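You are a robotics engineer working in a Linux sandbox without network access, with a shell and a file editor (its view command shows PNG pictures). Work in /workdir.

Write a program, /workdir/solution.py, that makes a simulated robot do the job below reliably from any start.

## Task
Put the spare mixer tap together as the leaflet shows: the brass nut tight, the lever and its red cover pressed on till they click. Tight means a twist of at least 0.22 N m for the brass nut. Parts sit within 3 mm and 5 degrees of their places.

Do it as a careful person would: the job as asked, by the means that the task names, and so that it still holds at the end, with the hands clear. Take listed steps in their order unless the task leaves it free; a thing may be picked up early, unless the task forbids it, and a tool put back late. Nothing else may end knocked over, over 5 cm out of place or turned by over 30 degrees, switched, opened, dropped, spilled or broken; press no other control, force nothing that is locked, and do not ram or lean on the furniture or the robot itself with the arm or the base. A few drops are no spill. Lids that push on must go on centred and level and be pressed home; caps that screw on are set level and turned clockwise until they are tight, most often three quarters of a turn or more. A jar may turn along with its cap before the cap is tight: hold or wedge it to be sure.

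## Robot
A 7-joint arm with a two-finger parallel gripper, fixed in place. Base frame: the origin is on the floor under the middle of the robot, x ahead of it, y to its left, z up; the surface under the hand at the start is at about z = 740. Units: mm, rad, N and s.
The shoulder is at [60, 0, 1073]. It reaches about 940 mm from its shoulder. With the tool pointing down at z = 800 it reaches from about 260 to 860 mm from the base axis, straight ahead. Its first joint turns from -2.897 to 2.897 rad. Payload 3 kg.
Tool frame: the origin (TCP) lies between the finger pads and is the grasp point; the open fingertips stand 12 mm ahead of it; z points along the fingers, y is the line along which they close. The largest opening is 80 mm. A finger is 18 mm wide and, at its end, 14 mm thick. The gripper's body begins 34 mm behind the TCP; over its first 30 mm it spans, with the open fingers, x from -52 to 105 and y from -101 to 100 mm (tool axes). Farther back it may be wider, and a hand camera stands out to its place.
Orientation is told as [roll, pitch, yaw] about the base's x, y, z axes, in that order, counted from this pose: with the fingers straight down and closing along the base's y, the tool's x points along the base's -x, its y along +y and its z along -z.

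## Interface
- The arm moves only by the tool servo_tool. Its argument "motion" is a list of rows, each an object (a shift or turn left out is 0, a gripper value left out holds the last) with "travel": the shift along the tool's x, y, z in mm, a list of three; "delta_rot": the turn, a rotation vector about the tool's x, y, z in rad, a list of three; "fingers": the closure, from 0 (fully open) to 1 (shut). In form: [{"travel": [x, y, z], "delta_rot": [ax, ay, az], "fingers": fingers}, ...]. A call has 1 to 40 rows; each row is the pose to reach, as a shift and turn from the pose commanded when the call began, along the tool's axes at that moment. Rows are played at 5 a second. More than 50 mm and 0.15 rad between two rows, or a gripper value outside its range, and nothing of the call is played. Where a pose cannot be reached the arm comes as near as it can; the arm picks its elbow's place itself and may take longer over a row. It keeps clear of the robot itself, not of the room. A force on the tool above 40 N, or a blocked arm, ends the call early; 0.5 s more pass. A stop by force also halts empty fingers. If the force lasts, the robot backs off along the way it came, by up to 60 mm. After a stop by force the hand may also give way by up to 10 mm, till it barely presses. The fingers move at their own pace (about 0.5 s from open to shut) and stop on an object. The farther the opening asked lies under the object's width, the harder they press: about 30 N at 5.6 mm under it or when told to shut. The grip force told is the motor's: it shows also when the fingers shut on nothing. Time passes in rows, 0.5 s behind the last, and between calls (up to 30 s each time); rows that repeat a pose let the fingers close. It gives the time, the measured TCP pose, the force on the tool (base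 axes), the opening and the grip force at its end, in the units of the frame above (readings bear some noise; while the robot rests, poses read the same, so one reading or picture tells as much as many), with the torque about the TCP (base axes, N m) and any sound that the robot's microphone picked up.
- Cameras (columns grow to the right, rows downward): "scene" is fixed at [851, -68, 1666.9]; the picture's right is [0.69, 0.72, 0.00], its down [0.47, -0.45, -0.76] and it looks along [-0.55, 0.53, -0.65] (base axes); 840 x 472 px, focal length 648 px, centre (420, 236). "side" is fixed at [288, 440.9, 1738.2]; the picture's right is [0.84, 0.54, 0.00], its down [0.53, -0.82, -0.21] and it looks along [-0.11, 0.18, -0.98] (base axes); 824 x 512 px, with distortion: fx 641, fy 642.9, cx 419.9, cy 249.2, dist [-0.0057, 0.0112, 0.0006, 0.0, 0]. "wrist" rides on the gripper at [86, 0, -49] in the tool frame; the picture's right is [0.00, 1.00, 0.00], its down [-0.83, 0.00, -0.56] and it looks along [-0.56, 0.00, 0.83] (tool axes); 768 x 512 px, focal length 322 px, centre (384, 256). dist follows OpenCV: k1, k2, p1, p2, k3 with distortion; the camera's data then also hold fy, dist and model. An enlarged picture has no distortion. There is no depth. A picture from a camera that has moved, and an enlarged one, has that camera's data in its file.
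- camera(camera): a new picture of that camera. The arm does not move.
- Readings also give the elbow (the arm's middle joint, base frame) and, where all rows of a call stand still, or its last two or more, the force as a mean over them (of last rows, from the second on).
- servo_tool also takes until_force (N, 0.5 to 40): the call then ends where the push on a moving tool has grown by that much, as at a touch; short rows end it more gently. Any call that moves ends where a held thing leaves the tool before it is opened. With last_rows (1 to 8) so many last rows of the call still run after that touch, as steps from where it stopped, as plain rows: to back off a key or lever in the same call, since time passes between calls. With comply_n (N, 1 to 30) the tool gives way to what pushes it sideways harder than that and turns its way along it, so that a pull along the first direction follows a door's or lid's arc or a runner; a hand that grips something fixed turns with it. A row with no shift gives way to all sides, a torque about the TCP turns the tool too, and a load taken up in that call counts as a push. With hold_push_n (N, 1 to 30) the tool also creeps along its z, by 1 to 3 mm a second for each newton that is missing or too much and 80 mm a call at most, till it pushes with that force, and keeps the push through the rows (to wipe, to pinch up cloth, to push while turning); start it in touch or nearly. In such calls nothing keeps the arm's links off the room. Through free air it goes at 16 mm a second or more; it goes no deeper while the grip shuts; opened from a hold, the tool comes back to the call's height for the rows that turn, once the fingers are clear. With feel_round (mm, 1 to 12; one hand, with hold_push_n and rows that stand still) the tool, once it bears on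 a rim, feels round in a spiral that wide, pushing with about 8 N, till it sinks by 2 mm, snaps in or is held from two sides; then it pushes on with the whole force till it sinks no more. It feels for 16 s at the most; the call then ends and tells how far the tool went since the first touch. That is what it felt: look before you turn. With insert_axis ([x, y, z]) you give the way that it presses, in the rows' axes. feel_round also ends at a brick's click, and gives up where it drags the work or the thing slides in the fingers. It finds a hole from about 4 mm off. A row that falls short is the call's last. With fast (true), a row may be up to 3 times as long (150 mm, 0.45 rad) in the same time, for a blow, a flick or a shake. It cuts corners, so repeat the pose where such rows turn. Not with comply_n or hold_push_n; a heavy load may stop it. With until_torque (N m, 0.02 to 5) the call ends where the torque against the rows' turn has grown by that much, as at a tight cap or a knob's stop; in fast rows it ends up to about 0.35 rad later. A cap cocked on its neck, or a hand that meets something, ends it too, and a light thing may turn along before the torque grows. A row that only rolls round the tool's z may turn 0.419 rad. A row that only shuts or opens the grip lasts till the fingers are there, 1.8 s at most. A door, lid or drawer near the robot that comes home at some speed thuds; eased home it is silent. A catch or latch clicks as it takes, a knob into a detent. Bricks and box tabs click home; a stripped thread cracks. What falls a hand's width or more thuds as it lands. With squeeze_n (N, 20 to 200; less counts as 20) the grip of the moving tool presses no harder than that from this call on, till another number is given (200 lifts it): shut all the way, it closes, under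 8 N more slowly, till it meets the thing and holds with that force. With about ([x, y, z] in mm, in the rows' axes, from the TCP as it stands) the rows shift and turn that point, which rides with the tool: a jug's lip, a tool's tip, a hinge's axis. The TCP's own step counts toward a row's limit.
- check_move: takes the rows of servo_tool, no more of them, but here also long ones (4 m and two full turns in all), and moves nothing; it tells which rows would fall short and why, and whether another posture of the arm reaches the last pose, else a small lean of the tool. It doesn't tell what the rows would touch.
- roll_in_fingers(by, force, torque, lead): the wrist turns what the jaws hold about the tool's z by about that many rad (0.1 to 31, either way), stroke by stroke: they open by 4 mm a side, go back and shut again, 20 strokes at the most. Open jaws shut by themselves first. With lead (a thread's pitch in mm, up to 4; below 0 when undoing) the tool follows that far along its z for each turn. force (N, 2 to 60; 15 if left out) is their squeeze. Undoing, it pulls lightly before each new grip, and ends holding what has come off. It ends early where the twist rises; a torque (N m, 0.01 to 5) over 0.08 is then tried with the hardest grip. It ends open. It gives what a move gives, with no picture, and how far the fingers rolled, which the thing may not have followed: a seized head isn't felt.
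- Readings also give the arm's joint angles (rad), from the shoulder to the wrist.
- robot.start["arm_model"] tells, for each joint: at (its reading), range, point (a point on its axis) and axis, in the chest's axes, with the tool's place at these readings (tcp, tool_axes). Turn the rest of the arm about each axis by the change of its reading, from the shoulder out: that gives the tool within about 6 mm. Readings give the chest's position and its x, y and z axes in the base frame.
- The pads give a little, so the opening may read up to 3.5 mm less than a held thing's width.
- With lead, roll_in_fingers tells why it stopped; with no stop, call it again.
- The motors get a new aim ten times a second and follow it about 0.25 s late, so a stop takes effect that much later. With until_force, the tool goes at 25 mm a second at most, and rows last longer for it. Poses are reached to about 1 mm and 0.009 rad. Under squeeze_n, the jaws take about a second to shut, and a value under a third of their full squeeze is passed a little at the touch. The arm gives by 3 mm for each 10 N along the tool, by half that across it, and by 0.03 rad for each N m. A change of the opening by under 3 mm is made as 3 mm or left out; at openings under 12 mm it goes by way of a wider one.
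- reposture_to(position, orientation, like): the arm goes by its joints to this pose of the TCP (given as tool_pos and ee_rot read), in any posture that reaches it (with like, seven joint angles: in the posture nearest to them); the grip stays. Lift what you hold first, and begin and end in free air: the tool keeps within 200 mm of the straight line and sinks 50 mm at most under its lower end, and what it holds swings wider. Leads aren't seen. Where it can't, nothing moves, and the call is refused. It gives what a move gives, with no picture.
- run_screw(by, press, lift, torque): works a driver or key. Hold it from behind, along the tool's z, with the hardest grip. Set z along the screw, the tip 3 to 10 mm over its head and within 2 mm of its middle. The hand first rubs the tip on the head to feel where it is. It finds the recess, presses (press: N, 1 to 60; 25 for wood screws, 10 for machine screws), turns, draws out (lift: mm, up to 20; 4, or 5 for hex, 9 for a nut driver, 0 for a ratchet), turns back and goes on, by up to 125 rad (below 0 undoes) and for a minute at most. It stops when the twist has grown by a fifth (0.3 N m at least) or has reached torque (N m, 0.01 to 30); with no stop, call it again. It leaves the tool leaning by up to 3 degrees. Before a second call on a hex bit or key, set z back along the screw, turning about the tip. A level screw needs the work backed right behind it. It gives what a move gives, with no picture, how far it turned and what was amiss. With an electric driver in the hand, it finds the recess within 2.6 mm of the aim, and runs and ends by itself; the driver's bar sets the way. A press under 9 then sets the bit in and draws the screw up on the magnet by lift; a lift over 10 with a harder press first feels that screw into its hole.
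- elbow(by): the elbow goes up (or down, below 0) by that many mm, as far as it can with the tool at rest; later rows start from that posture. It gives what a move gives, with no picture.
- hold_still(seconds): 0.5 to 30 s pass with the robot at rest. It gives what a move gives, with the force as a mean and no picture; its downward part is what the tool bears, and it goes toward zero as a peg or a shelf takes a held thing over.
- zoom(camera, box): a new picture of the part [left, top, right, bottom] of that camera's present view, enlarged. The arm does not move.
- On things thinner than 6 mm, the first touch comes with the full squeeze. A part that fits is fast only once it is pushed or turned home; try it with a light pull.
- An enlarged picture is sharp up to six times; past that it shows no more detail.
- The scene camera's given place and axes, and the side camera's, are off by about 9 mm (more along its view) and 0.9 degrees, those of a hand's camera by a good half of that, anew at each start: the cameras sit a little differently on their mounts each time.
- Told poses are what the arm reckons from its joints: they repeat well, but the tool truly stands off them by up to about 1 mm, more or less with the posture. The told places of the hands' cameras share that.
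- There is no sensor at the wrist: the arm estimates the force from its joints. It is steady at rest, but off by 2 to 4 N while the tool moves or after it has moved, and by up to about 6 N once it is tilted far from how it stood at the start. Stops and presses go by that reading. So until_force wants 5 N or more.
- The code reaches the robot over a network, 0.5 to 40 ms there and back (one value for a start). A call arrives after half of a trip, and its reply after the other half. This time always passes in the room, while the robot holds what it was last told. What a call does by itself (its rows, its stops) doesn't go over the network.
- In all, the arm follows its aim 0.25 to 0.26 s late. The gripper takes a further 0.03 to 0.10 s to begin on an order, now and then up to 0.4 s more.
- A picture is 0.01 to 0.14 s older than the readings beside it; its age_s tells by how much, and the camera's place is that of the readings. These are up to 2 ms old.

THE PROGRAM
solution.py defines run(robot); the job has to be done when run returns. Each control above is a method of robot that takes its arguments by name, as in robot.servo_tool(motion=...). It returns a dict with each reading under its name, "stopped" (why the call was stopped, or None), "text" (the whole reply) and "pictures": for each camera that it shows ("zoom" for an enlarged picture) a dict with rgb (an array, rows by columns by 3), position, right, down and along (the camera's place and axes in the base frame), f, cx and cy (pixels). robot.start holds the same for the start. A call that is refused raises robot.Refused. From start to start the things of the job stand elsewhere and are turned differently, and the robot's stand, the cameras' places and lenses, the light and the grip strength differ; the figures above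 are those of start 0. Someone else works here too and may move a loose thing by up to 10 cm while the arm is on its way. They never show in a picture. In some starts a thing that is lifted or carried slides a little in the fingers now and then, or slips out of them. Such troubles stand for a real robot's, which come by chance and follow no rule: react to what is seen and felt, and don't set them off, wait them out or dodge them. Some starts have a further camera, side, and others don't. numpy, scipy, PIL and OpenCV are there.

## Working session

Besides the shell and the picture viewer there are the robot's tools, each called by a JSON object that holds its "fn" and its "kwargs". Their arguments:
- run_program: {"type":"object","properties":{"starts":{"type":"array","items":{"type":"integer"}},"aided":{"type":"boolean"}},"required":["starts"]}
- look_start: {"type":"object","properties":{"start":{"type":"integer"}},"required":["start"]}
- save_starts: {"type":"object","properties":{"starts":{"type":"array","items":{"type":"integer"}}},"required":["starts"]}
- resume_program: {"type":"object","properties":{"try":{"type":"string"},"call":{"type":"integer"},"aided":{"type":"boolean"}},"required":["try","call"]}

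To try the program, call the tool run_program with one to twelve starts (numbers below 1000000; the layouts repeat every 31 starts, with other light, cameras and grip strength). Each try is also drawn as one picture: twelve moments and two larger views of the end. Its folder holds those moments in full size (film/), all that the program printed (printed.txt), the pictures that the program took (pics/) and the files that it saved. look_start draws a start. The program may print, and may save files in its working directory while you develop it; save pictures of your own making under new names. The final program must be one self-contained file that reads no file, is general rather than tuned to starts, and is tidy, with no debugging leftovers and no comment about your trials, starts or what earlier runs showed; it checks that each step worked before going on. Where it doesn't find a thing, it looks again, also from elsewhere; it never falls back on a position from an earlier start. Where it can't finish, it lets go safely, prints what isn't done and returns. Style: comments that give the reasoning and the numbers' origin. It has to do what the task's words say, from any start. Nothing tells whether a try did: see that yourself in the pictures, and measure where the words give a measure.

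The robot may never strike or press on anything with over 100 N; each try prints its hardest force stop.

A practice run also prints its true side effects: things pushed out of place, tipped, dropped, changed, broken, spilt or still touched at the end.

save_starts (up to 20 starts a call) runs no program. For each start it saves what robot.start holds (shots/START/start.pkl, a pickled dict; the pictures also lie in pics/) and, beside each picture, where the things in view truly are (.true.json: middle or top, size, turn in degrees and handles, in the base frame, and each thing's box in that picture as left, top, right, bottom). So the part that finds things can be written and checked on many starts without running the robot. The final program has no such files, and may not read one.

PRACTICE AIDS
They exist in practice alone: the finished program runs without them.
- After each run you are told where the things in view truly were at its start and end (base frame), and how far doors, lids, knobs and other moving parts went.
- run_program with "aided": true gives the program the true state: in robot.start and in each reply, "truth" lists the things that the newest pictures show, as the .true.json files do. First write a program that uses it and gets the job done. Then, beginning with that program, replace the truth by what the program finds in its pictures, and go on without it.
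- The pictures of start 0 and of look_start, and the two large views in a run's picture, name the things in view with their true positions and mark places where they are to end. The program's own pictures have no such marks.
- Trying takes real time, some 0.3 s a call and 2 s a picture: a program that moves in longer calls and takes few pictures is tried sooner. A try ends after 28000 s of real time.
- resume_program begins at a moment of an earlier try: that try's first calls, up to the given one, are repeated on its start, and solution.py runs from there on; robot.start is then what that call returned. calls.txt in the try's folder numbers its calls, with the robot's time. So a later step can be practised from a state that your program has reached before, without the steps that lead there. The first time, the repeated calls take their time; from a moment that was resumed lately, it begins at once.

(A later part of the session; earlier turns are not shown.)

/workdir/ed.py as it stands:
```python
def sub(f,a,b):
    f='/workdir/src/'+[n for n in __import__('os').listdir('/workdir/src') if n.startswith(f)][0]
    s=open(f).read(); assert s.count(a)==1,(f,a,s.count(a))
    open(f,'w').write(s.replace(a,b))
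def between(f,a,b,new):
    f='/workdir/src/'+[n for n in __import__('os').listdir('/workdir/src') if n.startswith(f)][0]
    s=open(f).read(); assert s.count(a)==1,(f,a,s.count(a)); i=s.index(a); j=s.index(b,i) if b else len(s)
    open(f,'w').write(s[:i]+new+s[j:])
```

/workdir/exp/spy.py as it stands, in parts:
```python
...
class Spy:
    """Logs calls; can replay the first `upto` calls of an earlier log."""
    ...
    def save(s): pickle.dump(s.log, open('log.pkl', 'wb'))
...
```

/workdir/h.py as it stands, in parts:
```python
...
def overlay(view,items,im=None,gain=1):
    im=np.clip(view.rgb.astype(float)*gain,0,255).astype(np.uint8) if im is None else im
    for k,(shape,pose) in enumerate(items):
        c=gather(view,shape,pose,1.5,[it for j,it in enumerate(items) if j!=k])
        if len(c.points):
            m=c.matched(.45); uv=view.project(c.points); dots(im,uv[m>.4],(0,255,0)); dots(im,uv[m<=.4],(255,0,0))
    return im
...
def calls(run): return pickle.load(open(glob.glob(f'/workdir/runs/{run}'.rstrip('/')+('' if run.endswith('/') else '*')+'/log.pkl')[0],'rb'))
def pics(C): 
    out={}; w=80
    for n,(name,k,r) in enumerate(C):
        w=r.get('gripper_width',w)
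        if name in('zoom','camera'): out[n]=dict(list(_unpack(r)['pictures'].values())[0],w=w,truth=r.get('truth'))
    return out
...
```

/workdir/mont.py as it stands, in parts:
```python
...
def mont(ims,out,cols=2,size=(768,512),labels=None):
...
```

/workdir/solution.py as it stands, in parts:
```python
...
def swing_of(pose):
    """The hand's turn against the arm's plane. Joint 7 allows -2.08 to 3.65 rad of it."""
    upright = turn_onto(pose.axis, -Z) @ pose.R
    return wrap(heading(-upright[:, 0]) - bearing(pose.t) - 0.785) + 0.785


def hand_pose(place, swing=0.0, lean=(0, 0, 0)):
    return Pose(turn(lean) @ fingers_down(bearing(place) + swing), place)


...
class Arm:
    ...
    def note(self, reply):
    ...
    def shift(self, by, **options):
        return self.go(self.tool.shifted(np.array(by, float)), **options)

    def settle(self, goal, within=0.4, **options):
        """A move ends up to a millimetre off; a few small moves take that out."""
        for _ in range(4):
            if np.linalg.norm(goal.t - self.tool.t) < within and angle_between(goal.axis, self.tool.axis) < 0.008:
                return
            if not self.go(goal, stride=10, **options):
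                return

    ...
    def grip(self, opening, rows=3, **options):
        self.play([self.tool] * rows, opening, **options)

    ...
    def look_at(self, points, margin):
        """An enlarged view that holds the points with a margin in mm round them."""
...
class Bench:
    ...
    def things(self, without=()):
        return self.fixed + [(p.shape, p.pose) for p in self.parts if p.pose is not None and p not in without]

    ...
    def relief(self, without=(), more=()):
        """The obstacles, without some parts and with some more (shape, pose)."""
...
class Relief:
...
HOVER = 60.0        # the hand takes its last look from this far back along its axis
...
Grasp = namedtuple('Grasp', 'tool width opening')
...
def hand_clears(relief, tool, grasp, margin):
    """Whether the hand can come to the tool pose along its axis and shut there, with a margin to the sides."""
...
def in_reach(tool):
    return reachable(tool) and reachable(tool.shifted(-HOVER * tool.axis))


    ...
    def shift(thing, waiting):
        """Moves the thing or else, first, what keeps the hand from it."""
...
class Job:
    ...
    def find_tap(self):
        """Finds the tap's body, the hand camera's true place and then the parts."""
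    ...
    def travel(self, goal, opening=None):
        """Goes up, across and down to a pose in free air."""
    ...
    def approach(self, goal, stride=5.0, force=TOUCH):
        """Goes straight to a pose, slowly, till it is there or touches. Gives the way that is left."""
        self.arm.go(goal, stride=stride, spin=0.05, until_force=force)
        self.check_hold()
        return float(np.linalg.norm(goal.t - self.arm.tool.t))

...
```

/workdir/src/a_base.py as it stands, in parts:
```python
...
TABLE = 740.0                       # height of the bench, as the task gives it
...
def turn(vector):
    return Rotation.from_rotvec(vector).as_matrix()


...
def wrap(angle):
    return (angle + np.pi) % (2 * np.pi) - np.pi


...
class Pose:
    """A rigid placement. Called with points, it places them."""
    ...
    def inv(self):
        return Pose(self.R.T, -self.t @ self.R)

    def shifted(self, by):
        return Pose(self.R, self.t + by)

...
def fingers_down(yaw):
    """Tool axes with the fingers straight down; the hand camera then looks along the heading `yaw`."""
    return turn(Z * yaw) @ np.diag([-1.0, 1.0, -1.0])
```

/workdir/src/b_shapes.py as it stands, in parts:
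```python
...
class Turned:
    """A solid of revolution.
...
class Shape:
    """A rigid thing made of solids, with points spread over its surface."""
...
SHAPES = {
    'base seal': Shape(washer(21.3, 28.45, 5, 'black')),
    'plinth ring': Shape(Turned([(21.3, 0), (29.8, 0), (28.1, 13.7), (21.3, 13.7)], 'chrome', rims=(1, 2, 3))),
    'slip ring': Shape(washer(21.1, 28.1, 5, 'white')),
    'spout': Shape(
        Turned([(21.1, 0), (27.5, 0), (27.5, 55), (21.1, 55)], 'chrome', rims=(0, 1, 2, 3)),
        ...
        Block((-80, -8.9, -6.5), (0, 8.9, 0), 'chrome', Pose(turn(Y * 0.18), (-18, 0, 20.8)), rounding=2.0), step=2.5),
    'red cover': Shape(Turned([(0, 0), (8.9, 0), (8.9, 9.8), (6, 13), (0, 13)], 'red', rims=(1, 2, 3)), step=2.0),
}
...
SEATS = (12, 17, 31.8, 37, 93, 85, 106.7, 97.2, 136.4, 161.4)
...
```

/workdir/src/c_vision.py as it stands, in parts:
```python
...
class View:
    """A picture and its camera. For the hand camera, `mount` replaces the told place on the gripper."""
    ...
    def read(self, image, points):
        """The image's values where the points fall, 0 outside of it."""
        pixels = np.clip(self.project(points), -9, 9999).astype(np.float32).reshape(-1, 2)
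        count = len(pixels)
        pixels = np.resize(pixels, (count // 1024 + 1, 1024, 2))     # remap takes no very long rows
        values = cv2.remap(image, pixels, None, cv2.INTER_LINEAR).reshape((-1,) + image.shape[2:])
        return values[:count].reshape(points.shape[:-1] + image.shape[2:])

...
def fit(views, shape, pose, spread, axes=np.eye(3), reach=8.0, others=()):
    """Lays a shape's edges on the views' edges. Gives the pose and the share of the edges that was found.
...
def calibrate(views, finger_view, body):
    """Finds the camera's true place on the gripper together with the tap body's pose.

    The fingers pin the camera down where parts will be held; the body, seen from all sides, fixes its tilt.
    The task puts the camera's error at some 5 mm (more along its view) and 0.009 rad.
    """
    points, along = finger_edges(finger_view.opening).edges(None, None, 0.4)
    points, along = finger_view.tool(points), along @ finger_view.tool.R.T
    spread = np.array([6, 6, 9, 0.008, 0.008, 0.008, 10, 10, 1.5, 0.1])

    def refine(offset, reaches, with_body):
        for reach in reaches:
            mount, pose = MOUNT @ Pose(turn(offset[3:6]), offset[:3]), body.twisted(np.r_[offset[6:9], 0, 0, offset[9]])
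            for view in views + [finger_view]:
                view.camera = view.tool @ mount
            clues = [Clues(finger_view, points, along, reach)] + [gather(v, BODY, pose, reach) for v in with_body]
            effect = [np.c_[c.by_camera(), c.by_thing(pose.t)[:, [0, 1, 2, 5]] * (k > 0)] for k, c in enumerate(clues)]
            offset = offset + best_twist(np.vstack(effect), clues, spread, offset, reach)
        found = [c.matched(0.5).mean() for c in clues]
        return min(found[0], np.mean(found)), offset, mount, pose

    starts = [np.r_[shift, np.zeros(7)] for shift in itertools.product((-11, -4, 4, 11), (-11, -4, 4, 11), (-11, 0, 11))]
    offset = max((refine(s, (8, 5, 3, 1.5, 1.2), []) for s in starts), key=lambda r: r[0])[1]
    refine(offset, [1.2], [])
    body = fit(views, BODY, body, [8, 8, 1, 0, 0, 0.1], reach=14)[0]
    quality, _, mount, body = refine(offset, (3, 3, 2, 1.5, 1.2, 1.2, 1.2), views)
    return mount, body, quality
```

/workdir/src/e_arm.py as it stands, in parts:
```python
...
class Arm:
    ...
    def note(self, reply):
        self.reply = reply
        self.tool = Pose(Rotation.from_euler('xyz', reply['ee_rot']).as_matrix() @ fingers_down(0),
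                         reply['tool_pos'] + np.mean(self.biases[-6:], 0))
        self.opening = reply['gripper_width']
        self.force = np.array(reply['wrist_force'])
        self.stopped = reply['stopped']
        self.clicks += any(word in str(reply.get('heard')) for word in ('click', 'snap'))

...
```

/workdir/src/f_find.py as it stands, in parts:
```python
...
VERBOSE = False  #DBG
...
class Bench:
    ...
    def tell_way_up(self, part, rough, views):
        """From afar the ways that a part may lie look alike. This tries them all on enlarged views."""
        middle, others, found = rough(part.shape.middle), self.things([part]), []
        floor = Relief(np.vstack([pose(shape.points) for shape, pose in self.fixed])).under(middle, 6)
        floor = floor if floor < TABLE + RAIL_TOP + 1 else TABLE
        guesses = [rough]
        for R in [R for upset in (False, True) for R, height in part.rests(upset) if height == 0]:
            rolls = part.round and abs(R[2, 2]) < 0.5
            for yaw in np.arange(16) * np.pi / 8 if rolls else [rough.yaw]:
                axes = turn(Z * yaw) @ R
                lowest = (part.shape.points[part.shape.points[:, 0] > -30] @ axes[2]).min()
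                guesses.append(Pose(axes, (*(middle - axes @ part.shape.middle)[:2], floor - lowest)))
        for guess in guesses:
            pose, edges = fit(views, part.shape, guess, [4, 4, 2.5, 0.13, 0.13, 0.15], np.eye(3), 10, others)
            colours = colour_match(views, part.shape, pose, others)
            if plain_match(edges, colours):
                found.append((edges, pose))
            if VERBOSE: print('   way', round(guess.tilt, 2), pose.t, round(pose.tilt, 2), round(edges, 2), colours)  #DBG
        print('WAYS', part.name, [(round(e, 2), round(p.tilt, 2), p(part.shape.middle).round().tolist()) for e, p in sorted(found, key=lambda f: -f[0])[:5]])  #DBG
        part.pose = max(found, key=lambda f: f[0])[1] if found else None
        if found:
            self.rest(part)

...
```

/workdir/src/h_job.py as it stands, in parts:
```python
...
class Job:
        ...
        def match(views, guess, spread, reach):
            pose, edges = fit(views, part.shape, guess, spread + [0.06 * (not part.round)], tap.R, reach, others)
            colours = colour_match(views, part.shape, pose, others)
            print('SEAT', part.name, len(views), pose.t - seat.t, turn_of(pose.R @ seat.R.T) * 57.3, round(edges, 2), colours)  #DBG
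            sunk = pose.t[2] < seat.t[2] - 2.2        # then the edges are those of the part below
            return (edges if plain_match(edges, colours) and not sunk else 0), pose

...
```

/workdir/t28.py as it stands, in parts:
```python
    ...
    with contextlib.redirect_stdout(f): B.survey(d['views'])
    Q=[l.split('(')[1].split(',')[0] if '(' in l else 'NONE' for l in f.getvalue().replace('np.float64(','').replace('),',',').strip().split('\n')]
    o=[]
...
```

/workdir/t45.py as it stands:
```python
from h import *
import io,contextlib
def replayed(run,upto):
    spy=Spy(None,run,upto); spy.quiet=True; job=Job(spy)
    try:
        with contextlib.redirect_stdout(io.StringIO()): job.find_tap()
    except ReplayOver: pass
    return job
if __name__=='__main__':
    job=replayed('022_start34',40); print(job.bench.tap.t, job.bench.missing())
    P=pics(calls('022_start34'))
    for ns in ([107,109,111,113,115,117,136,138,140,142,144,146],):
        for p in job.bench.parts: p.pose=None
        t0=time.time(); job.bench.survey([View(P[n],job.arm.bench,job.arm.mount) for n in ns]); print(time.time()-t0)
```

View /tmp/m.png

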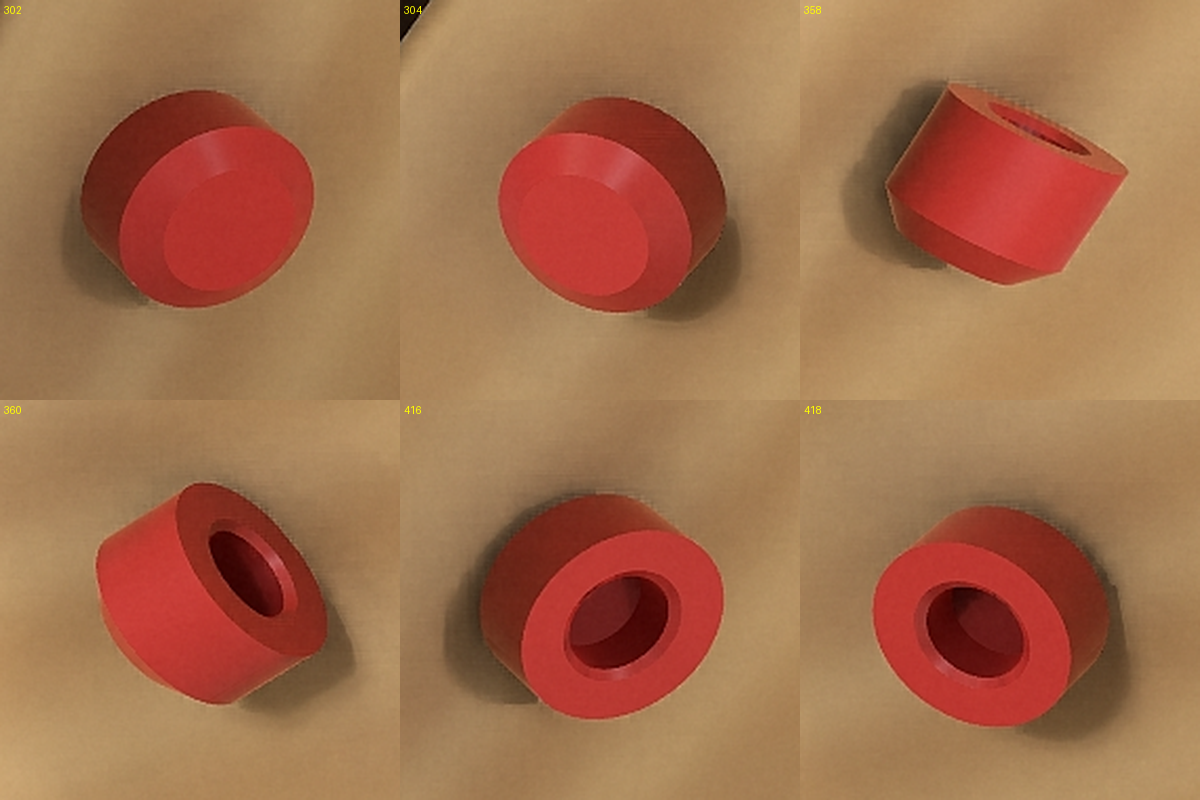

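```bash
cd /workdir; export OMP_NUM_THREADS=1; cp -r src bak/src_f; cat > /tmp/e.py <<'E'
import sys; sys.path.insert(0,'/workdir')
from ed import *
sub('b',"""    'red cover': Shape(Turned([(0, 0), (8.9, 0), (8.9, 9.8), (6, 13), (0, 13)], 'red', rims=(1, 2, 3)), step=2.0),""",
"""    'red cover': Shape(Turned([(0, 7), (4.1, 7), (4.1, 0.5), (4.8, 0), (8.9, 0), (8.9, 9.8), (6, 13), (0, 13)], 'red',
                              rims=(2, 4, 5, 6)), step=2.0),""")
sub('f',"""                found.append((edges, pose))
            if VERBOSE: print('   way'""","""                sunk = TABLE - pose(part.shape.points)[:, 2].min()      # the wrong way up, it fits a step too low
                found.append((edges - 0.04 * max(0.0, sunk - 0.5), pose))
            if VERBOSE: print('   way'""")
sub('c',"(3, 3, 2, 1.5, 1.2, 1.2, 1.2), views)","(1.5, 1.2, 1.2, 1.2, 1.2), views)")
E
python /tmp/e.py
cat > t51.py <<'E'
from t45 import *
import re
def cases(run):
    ns=[]
    for l in open(glob.glob(f'/workdir/runs/{run}/printed.txt')[0]):
        m=re.match(r'  \[(\d+)\] pic',l)
        if m: ns.append(int(m[1]))
        m=re.match(r'WAYS (.*?) (\[.*)',l)
        if m and m[2]!='[]':
            v=eval(m[2].replace('np.float64','')); yield m[1],ns[-2:],v
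if __name__=='__main__':
  for run,step in [(a.split(':')[0],int(a.split(':')[1])) for a in sys.argv[1:]]:
    job=replayed(run,40); P=pics(calls(run))
    for name,ns,v in list(cases(run))[::step]:
        for p in job.bench.parts: p.pose=None
        part=next(p for p in job.bench.parts if p.name==name)
        if not part.round: continue
        V=[View(P[n],job.arm.bench,job.arm.mount) for n in ns]
        rough=Pose(t=np.array(v[0][2])-part.shape.middle)
        o=io.StringIO()
        with contextlib.redirect_stdout(o): job.bench.tell_way_up(part,rough,V)
        w=eval(o.getvalue().split(name)[1].replace('np.float64',''))
        def top(w):
            if not w: return 'none'
            oth=[x for x in w if abs(x[1]-w[0][1])>.5]
            return '%.2f@%.1f'%w[0][:2]+(' (%.2f@%.1f)'%oth[0][:2] if oth else '')
        print(run,name,ns,'old',top(v),'new',top(w),flush=True)
E
(python t51.py 024_start99:2 024_start97:1 023_start5:1 023_start9:1 > /tmp/o1 &  python t51.py 024_start103:2 022_start34:7 022_start45:7 > /tmp/o2; wait); cat /tmp/o1 /tmp/o2
```

```text
024_start99 red cover [302, 304] old 0.95@3.1 (0.84@0.0) new 0.84@0.0 (0.74@3.1)
024_start99 red cover [358, 360] old 0.93@1.6 new 0.92@1.6
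024_start99 red cover [416, 418] old 0.95@3.1 (0.75@0.0) new 0.95@3.1 (0.75@0.0)
024_start99 red cover [478, 480] old 0.95@3.1 (0.86@0.0) new 0.86@0.0 (0.75@3.1)
024_start99 red cover [541, 543] old 0.93@1.6 new 0.93@1.6
024_start99 red cover [603, 605] old 0.95@3.1 (0.76@0.0) new 0.94@3.1 (0.76@0.0)
024_start99 red cover [665, 667] old 0.95@3.1 (0.87@0.0) new 0.87@0.0 (0.75@3.1)
024_start99 red cover [724, 726] old 0.95@3.1 (0.76@0.0) new 0.94@3.1 (0.76@0.0)
024_start99 red cover [783, 785] old 0.86@1.6 (0.48@3.0) new 0.86@1.6
024_start97 slip ring [87, 89] old 0.95@0.0 new 0.96@0.0
024_start97 slip ring [113, 115] old 0.88@0.0 new 0.89@0.0
024_start97 slip ring [141, 143] old 0.88@0.0 new 0.88@0.0
024_start97 slip ring [190, 192] old 0.92@0.0 new 0.92@0.0
023_start5 plinth ring [70, 72] old 0.78@0.0 new 0.73@0.0
023_start5 brass nut [157, 159] old 0.85@0.0 (0.47@3.1) new 0.77@0.0 (0.37@3.1)
023_start9 brass nut [195, 197] old 0.90@0.0 new 0.84@0.0
024_start103 red cover [323, 325] old 0.94@3.1 (0.87@0.0) new 0.87@0.0 (0.73@3.1)
024_start103 red cover [385, 387] old 0.95@3.1 (0.86@0.0) new 0.86@0.0 (0.75@3.1)
024_start103 red cover [445, 447] old 0.91@1.5 new 0.91@1.5 (0.51@0.3)
024_start103 red cover [505, 507] old 0.95@3.1 (0.86@0.0) new 0.86@0.0 (0.73@3.1)
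024_start103 red cover [565, 567] old 0.93@1.6 new 0.93@1.6
024_start103 red cover [626, 628] old 0.94@1.5 new 0.94@1.5
024_start103 red cover [685, 687] old 0.95@3.1 (0.86@0.0) new 0.86@0.0 (0.75@3.1)
024_start103 red cover [746, 748] old 0.94@3.1 (0.78@0.0) new 0.93@3.1 (0.78@0.0)
024_start103 red cover [807, 809] old 0.95@3.1 (0.78@0.0) new 0.94@3.1 (0.77@0.0)
022_start34 brass nut [119, 121] old 0.86@3.1 (0.49@0.0) new 0.84@3.1 (0.50@0.0)
022_start34 brass nut [193, 196] old 0.85@3.1 (0.48@0.0) new 0.84@3.1 (0.49@0.0)
022_start34 dome cover [273, 275] old 0.77@3.1 (0.55@0.0) new 0.77@3.1 (0.55@0.0)
022_start34 dome cover [346, 348] old 0.77@3.1 (0.56@0.0) new 0.77@3.1 (0.55@0.0)
022_start34 dome cover [419, 421] old 0.77@3.1 (0.55@0.0) new 0.77@3.1 (0.55@0.0)
022_start34 red cover [733, 736] old 0.92@3.1 (0.76@0.0) new 0.91@3.1 (0.76@0.0)
022_start34 red cover [809, 812] old 0.93@3.1 (0.77@0.0) new 0.92@3.1 (0.76@0.0)
022_start34 red cover [884, 886] old 0.93@3.1 (0.77@0.0) new 0.93@3.1 (0.77@0.0)
022_start34 red cover [956, 958] old 0.93@3.1 (0.77@0.0) new 0.93@3.1 (0.77@0.0)
022_start34 red cover [1031, 1033] old 0.93@3.1 (0.76@0.0) new 0.93@3.1 (0.76@0.0)
022_start34 red cover [1106, 1108] old 0.92@3.1 (0.76@0.0) new 0.92@3.1 (0.76@0.0)
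022_start34 red cover [1184, 1187] old 0.92@3.1 (0.77@0.0) new 0.92@3.1 (0.77@0.0)
022_start34 red cover [1283, 1285] old 0.92@3.1 (0.77@0.0) new 0.92@3.1 (0.77@0.0)
022_start34 red cover [1358, 1360] old 0.92@3.1 (0.76@0.0) new 0.92@3.1 (0.77@0.0)
022_start34 red cover [1432, 1434] old 0.93@3.1 (0.76@0.0) new 0.93@3.1 (0.77@0.0)
022_start34 red cover [1490, 1492] old 0.92@3.1 (0.77@0.0) new 0.92@3.1 (0.77@0.0)
022_start45 brass nut [106, 108] old 0.90@3.1 (0.59@0.1) new 0.90@3.1 (0.58@0.1)
022_start45 brass nut [223, 225] old 0.90@3.1 (0.60@0.1) new 0.90@3.1 (0.58@0.1)
022_start45 red cover [280, 283] old 0.94@3.1 (0.79@0.0) new 0.94@3.1 (0.79@0.0)
022_start45 dome cover [355, 357] old 0.75@0.0 new 0.75@0.0
022_start45 red cover [400, 402] old 0.95@3.1 (0.64@0.0) new 0.95@3.1 (0.63@0.0)
022_start45 dome cover [469, 471] old 0.75@0.0 new 0.75@0.0
022_start45 cartridge [538, 541] old 0.85@0.0 new 0.86@0.0
022_start45 brass nut [669, 671] old 0.89@3.1 (0.59@0.1) new 0.89@3.1 (0.59@0.1)
022_start45 brass nut [783, 785] old 0.90@3.1 (0.56@0.1) new 0.88@3.1 (0.58@0.1)
022_start45 red cover [841, 844] old 0.94@3.1 (0.64@0.0) new 0.94@3.1 (0.80@0.0)
022_start45 brass nut [940, 943] old 0.90@3.1 (0.46@0.2) new 0.90@3.1 (0.30@1.8)
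022_start45 red cover [986, 989] old 0.95@3.1 (0.55@0.0) new 0.95@3.1 (0.80@0.0)
022_start45 dome cover [1059, 1061] old 0.75@0.0 new 0.75@0.0
022_start45 cartridge [1132, 1135] old 0.84@0.0 new 0.85@0.0
022_start45 dome cover [1191, 1193] old 0.74@0.0 new 0.75@0.0
022_start45 cartridge [1261, 1263] old 0.85@0.0 new 0.85@0.0
022_start45 brass nut [1373, 1375] old 0.91@0.0 (0.46@3.0) new 0.91@0.0 (0.45@3.1)
```

```bash
cd /workdir; n=$(grep -n '===== 8 lever' runs/024_start97/printed.txt | head -1 | cut -d: -f1); sed -n "$n,\$p" runs/024_start97/printed.txt | grep -v '^      miss' | cut -c1-230 | head -60; ls runs/024_start97 runs/024_start97/film
```

```text
===== 8 lever mount [ 0.  0. 18.] 59
  [338] t746.8 25  [705.4 -178.3 818.0] [-0.002 -0.001 -1.964] F[-0.6 0.8 -1.8] T[-0.07 -0.13 -0.07] w58.9/0.1 
  [339] t748.0 elbow by=400 [705.3 -178.2 818.2] [0.0 -0.001 -1.964] F[0.0 -1.4 -1.1] T[0.16 -0.07 -0.19] w58.9/0.2 out of reach approached as far as the arm can: row 1
  [340] pic
AGAIN lever [ 705.6  -176.34  740.13] [0.26 0.51 0.13] [-0. -0. -0.] 0.71 0.8265932202339172
  [341] t749.4 3  [705.4 -177.4 803.2] [0.0 -0.002 -1.972] F[-1.4 1.7 -1.3] T[-0.24 -0.14 -0.09] w58.9/0.1 
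  [342] t752.3 12 until_force=6.0 [705.6 -177.8 761.4] [0.0 -0.002 -1.972] F[-0.8 1.5 -0.7] T[-0.1 0.08 -0.1] w58.9/0.1 
  [343] t753.2 2 until_force=6.0 [705.3 -177.2 758.3] [0.003 0.007 -1.972] F[-1.4 1.2 -0.5] T[-0.16 -0.09 -0.18] w58.9/0.2 
  [344] t754.6 3 squeeze_n=60 [705.3 -177.1 758.3] [0.005 0.007 -1.972] F[-0.5 1.3 -1.1] T[-0.18 -0.07 -0.23] w42.8/33.3 
  [345] t756.5 7 until_force=20 [705.8 -176.6 774.6] [0.003 0.007 -1.972] F[-0.9 1.3 -1.7] T[-0.21 -0.12 -0.18] w42.8/32.3 
  [346] t763.5 32  [680.6 -22.4 925.2] [-0.002 -0.003 0.864] F[-0.9 0.2 -1.6] T[0.02 -0.16 -0.38] w42.8/32.8 
  [347] t765.8 9  [668.4 20.1 924.8] [0.003 0.005 1.702] F[-0.6 0.6 -3.0] T[-0.17 -0.08 -0.18] w42.8/32.5 
  [348] pic
HELD lever [-0.12 -0.32  0.14] [-0.02 -0.11  1.01] 0.76
  [349] t766.9 2  [668.1 19.8 917.0] [0.002 0.0 1.717] F[-0.7 -0.3 -0.9] T[-0.18 -0.06 0.03] w42.7/31.9 
  [350] t767.8 2  [668.9 19.1 914.3] [0.002 0.0 1.717] F[-1.1 1.2 -2.3] T[-0.27 -0.09 -0.01] w42.7/32.3 
  [351] t768.7 2  [668.0 19.6 914.3] [-0.004 0.007 1.718] F[0.5 0.6 -2.0] T[-0.21 0.01 -0.11] w42.7/32.1 
  [352] t769.6 2  [668.6 18.9 914.7] [0.002 0.0 1.709] F[-1.6 2.1 -1.2] T[-0.35 -0.2 -0.12] w42.7/32.1 
  [353] t770.6 2  [668.0 19.7 914.5] [-0.003 0.009 1.717] F[0.2 0.3 -2.2] T[-0.12 -0.08 -0.21] w42.7/32.2 
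  [354] t773.1 10 until_force=6.0 [668.6 19.5 904.2] [0.0 0.002 1.709] F[-0.1 0.7 -3.5] T[-0.27 0.0 -0.09] w42.7/32.6 
ENTRY lever 145.65325673310087 [-0.1  0.7 -3.5]
  [355] t774.7 7 until_force=6.0 [668.0 19.3 896.2] [0.002 0.002 1.717] F[-1.8 2.7 -0.9] T[-0.29 -0.16 -0.04] w42.5/31.9 stopped in row 5: FORCE
DOWN lever 137.6534755072695 [-1.8  2.7 -0.9]
  [356] t777.5 18 until_force=15 [668.6 19.3 896.2] [0.002 0.002 1.717] F[-1.2 0.9 1.8] T[-0.19 -0.09 -0.02] w42.5/31.8 stopped in row 11: FORCE
  [357] t780.8 18 until_force=21 [668.2 19.6 894.3] [0.0 0.0 1.714] F[-3.0 2.6 -2.5] T[-0.19 -0.18 -0.16] w42.5/30.7 heard: snap | stopped in row 14: FORCE
  [358] t782.1 3  [668.4 19.2 894.4] [0.009 0.005 1.714] F[-1.4 -0.4 -2.4] T[-0.05 -0.15 -0.02] w59.2/0.0 
  [359] t784.2 8  [668.6 19.9 954.7] [0.009 0.005 1.714] F[-1.1 -0.5 -0.5] T[0.02 -0.05 -0.21] w59.2/0.2 
===== 9 red cover mount [ 0.  0. 14.] 33.8
  [360] t790.0 26  [483.4 -173.0 812.9] [0.003 -0.005 -0.394] F[0.0 1.3 -1.4] T[-0.23 -0.13 -0.1] w33.3/0.1 
  [361] pic
AGAIN red cover [ 483.69 -171.39  740.24] [ 0.67 -0.15  0.24] [-0. -0.  0.] 0.83 0.9348904490470886
  [362] t791.3 3  [483.0 -172.1 799.7] [0.003 -0.005 -0.394] F[-1.3 1.0 -1.7] T[-0.1 -0.2 -0.08] w33.3/0.1 
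  [363] t794.3 12 until_force=6.0 [483.5 -172.7 757.3] [0.0 0.003 -0.394] F[-1.3 1.8 -1.0] T[-0.45 -0.03 -0.13] w33.3/0.0 
  [364] t795.2 2 until_force=6.0 [483.5 -172.9 754.2] [0.0 0.003 -0.394] F[-0.2 1.2 -0.7] T[-0.32 0.05 -0.08] w33.3/0.0 
  [365] t796.5 3 squeeze_n=60 [483.5 -172.9 754.1] [0.0 0.003 -0.394] F[-0.2 1.2 -0.8] T[-0.33 0.04 -0.08] w17.1/33.4 
  [366] t798.5 7 until_force=20 [483.1 -172.3 770.0] [0.0 0.003 -0.394] F[-2.5 1.0 -1.3] T[-0.13 -0.32 -0.16] w17.1/32.7 
  [367] t803.2 21  [669.3 19.7 935.2] [0.0 -0.002 0.033] F[-1.9 0.5 -0.8] T[-0.08 -0.32 -0.07] w17.1/33.1 
  [368] pic
HELD red cover [-0.34  0.1  -0.04] [ 0.06  0.36 -0.01] 0.93
  [369] t804.3 2  [667.8 19.5 926.7] [-0.002 -0.002 0.033] F[-1.1 0.6 -0.8] T[-0.16 -0.19 -0.07] w17.1/32.7 
  [370] t805.2 2  [667.8 19.8 924.1] [-0.002 -0.002 0.033] F[-1.2 1.5 -1.1] T[-0.3 -0.22 -0.07] w17.1/33.2 
  [371] t807.8 10 until_force=6.0 [668.7 19.9 916.5] [0.003 -0.007 0.033] F[-0.8 0.8 0.0] T[-0.09 -0.16 -0.05] w17.1/33.2 stopped in row 10: FORCE
ENTRY red cover 162.43284740284594 [-0.8  0.8  0. ]
  [372] t808.9 3 until_force=6.0 [668.8 19.9 916.5] [0.003 -0.007 0.033] F[0.1 0.6 -0.4] T[-0.04 0.0 -0.1] w17.1/32.9 stopped in row 3: FORCE
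DOWN red cover 162.43284740284594 [ 0.1  0.6 -0.4]
  [373] t811.5 18 until_force=15 [668.8 20.0 916.4] [0.003 -0.007 0.033] F[-2.6 2.1 -0.2] T[-0.22 -0.28 -0.09] w17.1/32.5 stopped in row 10: FORCE
  [374] t815.0 18 until_force=21 [668.6 20.0 914.7] [0.001 -0.014 0.033] F[-1.3 1.2 0.6] T[-0.14 -0.38 -0.07] w16.9/32.7 heard: snap | stopped in row 15: FORCE
  [375] t816.4 3  [668.6 20.0 914.7] [0.001 -0.014 0.033] F[-2.4 1.6 -0.6] T[-0.21 -0.47 0.03] w33.8/0.1 
  [376] t818.5 8  [668.2 19.6 974.5] [0.001 -0.014 0.033] F[-1.5 1.3 -0.9] T[-0.13 -0.28 -0.06] w33.8/0.1 
The tap is put together.
  [377] t820.8 9  [669.3 20.0 1080.3] [0.001 -0.014 0.033] F[-0.5 1.7 -1.4] T[-0.35 -0.01 -0.12] w33.8/0.0 
real 1208.135585308075
======================================================================================================================================================================================================================================
runs/024_start97:
calls.txt
film
film.png
log.pkl
pics
printed.txt
solution.py

runs/024_start97/film:
00_0s.png
01_29s.png
02_79s.png
03_104s.png
04_134s.png
05_181s.png
06_252s.png
07_313s.png
08_392s.png
09_490s.png
10_680s.png
11_821s.png
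```

```bash
cd /workdir; export OMP_NUM_THREADS=1; grep -E '^TAP|^SEAT spout' runs/024_start97/printed.txt | cut -c1-200; cat > t52.py <<'E'
from t45 import *
job=replayed('024_start97',40); tap=job.bench.tap; print(tap.t,np.degrees(tap.yaw))
C=calls('024_start97'); P=pics(C); sh=SHAPES['lever']; ims=[]
v=View(P[340],job.arm.bench,job.arm.mount,P[340]['w'])
pose=[p for p in job.bench.parts if p.name=='lever'][0].pose; print(pose.t,np.degrees(pose.yaw))
pose,e=fit([v],sh,pose,[4,4,.4,0,0,.06],turn(Z*pose.yaw),10); print(pose.t,np.degrees(pose.yaw),e); ims.append(overlay(v,[(sh,pose)]))
t0=Pose(Rotation.from_euler('xyz', C[344][2]['ee_rot']).as_matrix() @ fingers_down(0),C[344][2]['tool_pos'])
v=View(P[348],job.arm.bench,job.arm.mount,P[348]['w'])
g=v.tool@t0.inv()@pose
p2,e=fit([v],sh,g,[1.5,.3,1.2,.008,.05,.02],v.tool.R,6); print(p2.t,np.degrees(p2.yaw),np.degrees(g.yaw),e); ims.append(overlay(v,[(sh,p2)]))
v=View(P[368],job.arm.bench,job.arm.mount,P[368]['w'])
p3,e=fit([v],sh,tap.shifted(Z*SEATS[8]),[.5,.5,1,.01,.01,.1],tap.R,6); print(p3.t,np.degrees(p3.yaw),e); ims.append(overlay(v,[(sh,p3)]))
from PIL import Image
ims.append(np.array(Image.open('runs/024_start97/film/11_821s.png').convert('RGB')))
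mont(ims,'/tmp/m.png',cols=2)
E
python t52.py
```

```text
TAP [668.49  20.94 740.12] -1.5740161270222353 0.810066793694438 [-4.12 -1.97  2.55]
SEAT spout 1 [-0.31  0.17  0.46] [-0.45  0.27 -1.79] 0.67 0.7396079897880554
SEAT spout 2 [ 0.39 -0.19  0.15] [-0.79 -0.33 -1.36] 0.58 0.8209322094917297
[668.49  20.94 740.12] -90.18436893182832
[ 705.27 -176.7   740.  ] 59.77796577796075
[ 705.6  -176.34  740.13] 59.57530259994846 0.707566631324978
[669.06  21.49 906.42] -90.94382192679075 -90.02033525280713 0.7742009188354642
[668.62  21.3  876.54] -86.96344333737957 0.8092498187052312
```

View /tmp/m.png

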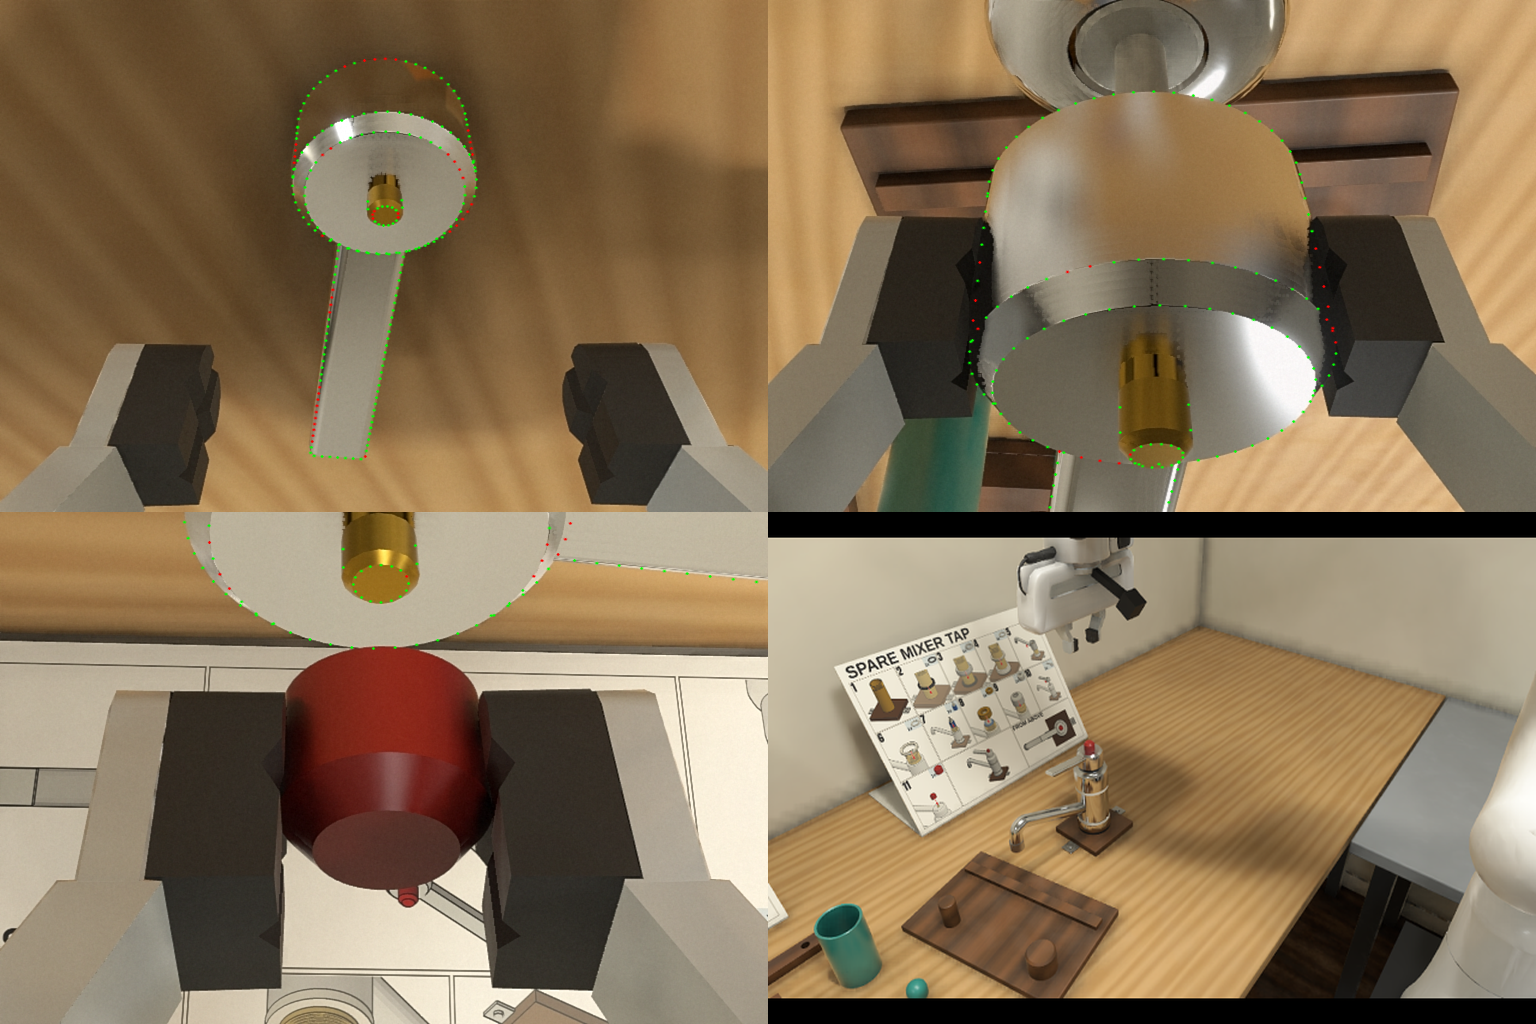

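```bash
cd /workdir; export OMP_NUM_THREADS=1; cat > t53.py <<'E'
from t45 import *
import re
for run in sys.argv[1:]:
    L=open(f'runs/{run}/printed.txt').read().split('\n')
    idx=[k for k,l in enumerate(L) if l.startswith('HELD red')]
    if not idx: continue
    n=int(re.match(r'  \[(\d+)\]',L[idx[-1]-1])[1])
    tl=[l for l in L if l.startswith('TAP')][-1]
    t=np.array(tl.split('[')[1].split(']')[0].split(),float); yaw=float(tl.split(']')[1].split()[0]); 
    try: job=replayed(run,24)
    except BaseException as e: print(run,'x'); continue
    if job.bench is None: print(run,'no'); continue
    tap=job.bench.tap
    C=calls(run); P=pics(C); sh=SHAPES['lever']
    v=View(P[n],job.arm.bench,job.arm.mount,P[n]['w'])
    p3,e=fit([v],sh,tap.shifted(Z*SEATS[8]),[.5,.5,1,.01,.01,.1],tap.R,6)
    hl=[l for l in L if l.startswith('HELD lever')][-1]
    k0=max(k for k,l in enumerate(L) if l.startswith('HELD lever'))
    sn=next(l for l in L[k0:] if 'snap' in l or 'click' in l)
    print(run,'tapyaw %.1f'%np.degrees(tap.yaw),'lever-tap %.1f'%np.degrees(wrap(p3.yaw-tap.yaw)),(p3.t-tap.t),'e %.2f'%e,hl[10:60],sn[8:130],flush=True)
E
R=$(ls runs | grep -E '^02[34]'); (python t53.py $(echo "$R" | head -11) > /tmp/o1 & python t53.py $(echo "$R" | tail -11) > /tmp/o2; wait); cat /tmp/o1 /tmp/o2
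```

```text
023_start15 tapyaw -44.8 lever-tap -2.5 [  0.26  -0.08 136.57] e 0.79  [-0.18 -0.14  0.33] [-0.17  0.4  -0.2 ] 0.76 t504.7 18 until_force=21 [564.6 379.9 894.5] [-0.005 -0.005 2.358] F[0.2 -0.8 -2.5] T[0.0 -0.12 -0.15] w42.0/29.3 heard: s
023_start41 tapyaw 0.1 lever-tap -2.2 [ -0.02  -0.1  136.18] e 0.67  [ 0.4   0.41 -0.17] [0.11 0.12 0.01] 0.74 t649.7 18 until_force=28 [278.6 668.4 895.4] [0.004 0.0 -3.138] F[-3.3 -9.6 2.1] T[0.37 0.09 0.01] w42.0/32.6 heard: snap 
023_start45 tapyaw -89.5 lever-tap -0.6 [  0.08  -0.42 136.62] e 0.70  [ 0.05 -0.13 -0.49] [-0.06  0.38  0.44] 0.8 t559.4 18 until_force=28 [618.2 -29.5 894.6] [-0.002 -0.004 1.592] F[-3.7 1.3 0.8] T[0.02 -0.12 -0.07] w41.8/45.1 heard: s
024_start101 tapyaw 0.1 lever-tap -2.3 [  0.25   0.1  136.66] e 0.58  [-0.42 -0.16  0.1 ] [-0.2  -0.28  0.01] 0.76 t482.0 18 until_force=21 [178.9 668.4 894.0] [-0.003 0.002 0.004] F[2.0 -2.5 1.0] T[-0.02 -0.06 0.21] w41.9/36.7 heard: sn
024_start102 tapyaw 0.1 lever-tap -1.7 [ -0.12   0.04 136.09] e 0.77  [-0.31  0.13  1.05] [0.07 0.77 0.18] 0.79 t575.1 18 until_force=21 [229.1 617.4 895.1] [-0.001 -0.012 0.005] F[0.4 -5.2 -2.6] T[0.2 -0.09 -0.01] w41.8/41.0 heard: s
024_start5 tapyaw 0.4 lever-tap -0.6 [  0.13   0.19 136.81] e 0.75  [-0.13  0.13  0.38] [0.13 0.02 0.94] 0.76 t679.4 18 until_force=21 [229.8 617.9 895.2] [-0.002 0.005 -3.115] F[1.6 -0.3 0.1] T[0.14 0.24 -0.04] w41.7/42.8 heard: sn
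024_start94 tapyaw -0.0 lever-tap -0.6 [  0.04   0.22 136.52] e 0.74  [-0.52 -0.24  0.37] [0.16 0.34 0.39] 0.78 t580.1 18 until_force=21 [179.5 618.5 894.9] [0.002 -0.005 -3.135] F[-0.8 -4.4 -0.7] T[-0.08 0.09 -0.01] w41.9/42.0 heard:
024_start95 tapyaw 0.4 lever-tap -0.6 [  0.08   0.22 136.96] e 0.72  [ 0.33 -0.55  1.06] [-0.36  0.31  0.37] 0.79 t636.5 18 until_force=21 [180.5 668.1 895.3] [-0.005 -0.003 -3.126] F[-0.7 -1.6 -0.9] T[-0.02 -0.07 -0.14] w42.2/28.1 hear
024_start96 tapyaw -89.9 lever-tap -2.0 [  0.13  -0.27 136.81] e 0.68  [-0.27 -0.02  0.2 ] [0.33 0.29 0.7 ] 0.8 t507.5 18 until_force=21 [618.8 -129.8 894.7] [0.0 -0.002 1.583] F[-4.6 0.0 -0.8] T[-0.09 -0.17 -0.09] w41.9/38.1 heard: s
024_start97 tapyaw -90.2 lever-tap 3.2 [  0.13   0.36 136.42] e 0.81  [-0.12 -0.32  0.14] [-0.02 -0.11  1.01] 0.76 t780.8 18 until_force=21 [668.2 19.6 894.3] [0.0 0.0 1.714] F[-3.0 2.6 -2.5] T[-0.19 -0.18 -0.16] w42.5/30.7 heard: snap |
024_start98 tapyaw -0.1 lever-tap -1.1 [ -0.11   0.06 136.11] e 0.83  [-0.3  -0.03 -0.21] [-0.29  0.03  0.81] 0.82 t568.9 18 until_force=21 [228.8 618.3 894.3] [-0.011 0.002 -3.129] F[-1.1 0.2 -2.4] T[0.23 -0.15 -0.07] w42.0/36.2 heard: Traceback (most recent call last):
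  File "/workdir/t53.py", line 15, in <module>
    v=View(P[n],job.arm.bench,job.arm.mount,P[n]['w'])
           ~^^^
KeyError: 279
```

```bash
cd /workdir; export OMP_NUM_THREADS=1; tail -3 runs/024_start97/calls.txt; cat > exp/e30.py <<'E'

def run(robot):
    spy = Spy(robot, '024_start97', 24); spy.quiet = True
    job = Job(spy)
    job.take_stock = lambda pictures: None
    job.find_tap(); spy.upto = 0; spy.quiet = False
    arm, bench = job.arm, job.bench; tap = bench.tap
    print('n', spy.n)
    arm.note(robot.start)
    for part, seat in zip(bench.parts, SEATS): part.fitted, part.pose = True, tap.shifted(Z * seat)
    spout, lever = bench.parts[3], bench.parts[8]
    def measure():
        views = []
        for swing in (-0.9, 0.9):
            job.travel(hand_pose(tap.t + Z * 270, swing), 80)
            views.append(arm.look_at(np.vstack([p.pose(p.shape.points) for p in (spout, lever)]), 12))
        for part in (spout, lever):
            for vs in (views, views[:1], views[1:]):
                pose, edges = fit(vs, part.shape, part.pose, [.5, .5, 1, .01, .01, .06], tap.R, 8, bench.things([part]))
                print('YAW', part.name, len(vs), np.degrees(wrap(pose.yaw - tap.yaw)), pose.t - part.pose.t, edges)
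    def pinch(part, end, yaw, off=0.0):
        tool = part.pose @ Pose(turn(Z * off)) @ Pose(fingers_down(yaw), end)
        print('reach', in_reach(tool), swing_of(tool), hand_clears(bench.relief([part]), tool, Grasp(None, 18, 50), 8))
        job.travel(tool.shifted(Z * HOVER), 50)
        arm.look_at(part.pose(part.shape.points), 12)
        job.approach(tool)
        arm.settle(tool, 0.6)
        arm.grip(0, squeeze_n=20)
        arm.look_at(part.pose(part.shape.points), 12)
        arm.grip(50)
        arm.shift(Z * HOVER, stride=15)
    try:
        measure()
        pinch(lever, (-84, 0, 36), np.pi)
        measure()
        pinch(spout, (-160, 0, 84), 0, 0.0)
        measure()
    finally:
        spy.save()
E
cat src/[a-h]_*.py exp/spy.py exp/e30.py > solution.py
```

```text
375 816.4 s servo_tool
376 818.5 s servo_tool
377 820.8 s servo_tool
```

{"fn": "resume_program", "kwargs": {"try": "024_start97", "call": 377}}

```text
start 97: the program ran to its end; ended at 885 s after 29 calls; force stops 0; side effects: none; picture: runs/025_start97/film.png
truly, at the start (base frame, mm): base seal middle [544.0, 182.0, 762.0], turned -78.0 degrees; plinth ring middle [834.0, -87.0, 747.0], turned -158.0 degrees; slip ring middle [632.0, 201.0, 762.0], turned -78.0 degrees; swivel spout middle [467.0, 160.0, 771.0], turned 98.0 degrees; slip ring middle [720.0, 220.0, 762.0], turned -78.0 degrees; tap cartridge middle [782.0, -188.0, 774.0], turned 177.0 degrees; dome cover middle [556.0, -71.0, 758.0], turned 58.0 degrees; brass nut middle [783.0, 21.0, 748.0], turned 63.0 degrees; spare tap lever middle [686.0, -209.0, 758.0], turned 60.0 degrees; screw cover middle [483.0, -172.0, 746.0], turned -74.0 degrees
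truly, at the end (base frame, mm): base seal middle [668.0, 20.0, 754.0], turned -92.0 degrees; plinth ring middle [668.0, 20.0, 764.0], turned -164.0 degrees; slip ring middle [668.0, 20.0, 774.0], turned -32.0 degrees; swivel spout middle [668.0, 94.0, 819.0], turned -90.0 degrees; slip ring middle [668.0, 21.0, 835.0], turned -175.0 degrees; tap cartridge middle [668.0, 21.0, 859.0], turned -166.0 degrees; dome cover middle [668.0, 21.0, 856.0], turned 68.0 degrees; brass nut middle [668.0, 20.0, 855.0], turned 8.0 degrees; spare tap lever middle [668.0, 58.0, 894.0], turned -90.0 degrees; screw cover middle [668.0, 20.0, 908.0], turned -55.0 degrees; tap parts board middle [622.0, 245.0, 766.0], turned -78.0 degrees; tap leaflet middle [987.0, 20.0, 873.0], turned -90.0 degrees
4 -0.2] w79.9/0.0 
      miss [-0.24 -0.24  0.25] [ 1.23 -3.39  1.6 ]
  [35] pic
YAW spout 2 -1.0922090097412402 [ 0.18 -0.16 -0.28] 0.6007660379382839
YAW spout 1 0.29060899980486476 [ 0.57 -0.09  0.44] 0.5049683331027945
YAW spout 1 -1.6373473714775078 [ 0.15 -0.31 -0.59] 0.6562999363161548
YAW lever 2 -0.663475065684698 [ 0.15 -0.17 -0.24] 0.7278114975060238
YAW lever 1 -0.7943554232442439 [ 0.14 -0.29 -0.23] 0.7686107414355904
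YAW lever 1 -0.6406267261154104 [ 0.16 -0.1  -0.35] 0.6873902348584124
reach False -1.8628084195656234 True
  [36] t865.1 29  [668.4 179.6 921.3] [0.0 -0.002 -1.571] F[-0.6 1.0 -1.0] T[-0.18 0.01 -0.13] w50.0/0.1 
      miss [-0.21 -0.27 -0.03] [-2.    0.    3.01]
  [37] pic
  [38] t868.7 15 until_force=6.0 [669.3 179.9 861.0] [0.0 -0.002 -1.571] F[-1.4 1.3 -0.9] T[-0.13 -0.08 -0.02] w50.0/0.1 
      miss [ 0.61  0.08 -0.3 ] [-2.    0.    3.01]
  [39] t869.6 2  [669.2 180.1 861.8] [0.0 -0.002 -1.579] F[-1.0 2.4 -0.7] T[-0.25 -0.01 -0.06] w50.0/0.0 
      miss [0.51 0.28 0.5 ] [-2.    0.01 -4.99]
  [40] t870.5 2  [668.3 179.2 860.9] [0.007 0.005 -1.571] F[-1.1 1.8 -1.9] T[-0.13 -0.02 -0.04] w50.0/0.1 
      miss [-0.39 -0.62 -0.4 ] [ 4.99 -7.01  3.  ]
  [41] t871.5 2  [668.6 179.8 861.2] [0.0 -0.002 -1.571] F[-1.6 0.0 -1.9] T[0.07 0.03 -0.17] w50.0/0.0 
      miss [-0.09 -0.02 -0.1 ] [-2.    0.    3.01]
  [42] t873.6 3 squeeze_n=20 [668.6 179.8 861.3] [-0.004 0.003 -1.576] F[-1.9 -0.1 -0.7] T[-0.07 -0.15 -0.27] w18.0/18.8 
  [43] pic
  [44] t875.0 3  [668.6 179.8 861.3] [-0.003 0.003 -1.578] F[-1.7 -0.1 -0.5] T[-0.07 -0.14 -0.25] w50.0/0.0 
  [45] t877.1 8  [669.0 180.0 921.7] [-0.003 0.003 -1.576] F[-0.7 -1.5 -1.6] T[0.21 0.01 -0.13] w50.0/0.0 
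      miss [0.4 0.2 0.4] [ 0. -0.  2.]
  [46] t880.5 14  [668.7 20.6 1010.3] [-0.007 0.0 -0.866] F[-1.2 1.1 -0.9] T[-0.17 -0.04 -0.29] w79.9/0.1 
      miss [0.48 0.87 0.03] [-4.54  5.33 -0.39]
  [47] pic
  [48] t884.7 18  [667.6 20.3 1010.8] [-0.002 -0.006 0.937] F[-0.1 1.3 -1.8] T[-0.16 0.05 -0.18] w79.9/0.1 
      miss [-0.57  0.51  0.53] [ 3.64 -5.17  2.6 ]
  [49] pic
YAW spout 2 -0.383878958977482 [ 0.26 -0.21 -0.26] 0.5475836098115919
YAW spout 1 1.1162067768851283 [ 0.71 -0.23  0.61] 0.48863252035706917
YAW spout 1 -0.4507647589083772 [ 0.32 -0.32 -0.39] 0.6560968515497569
YAW lever 2 -0.6749816312628396 [ 0.25 -0.31 -0.18] 0.6971333810045028
YAW lever 1 -0.7416135906577018 [ 0.25 -0.58 -0.23] 0.7520345649191524
YAW lever 1 -0.5681935753828451 [ 0.32 -0.11 -0.32] 0.6673105935924146
```

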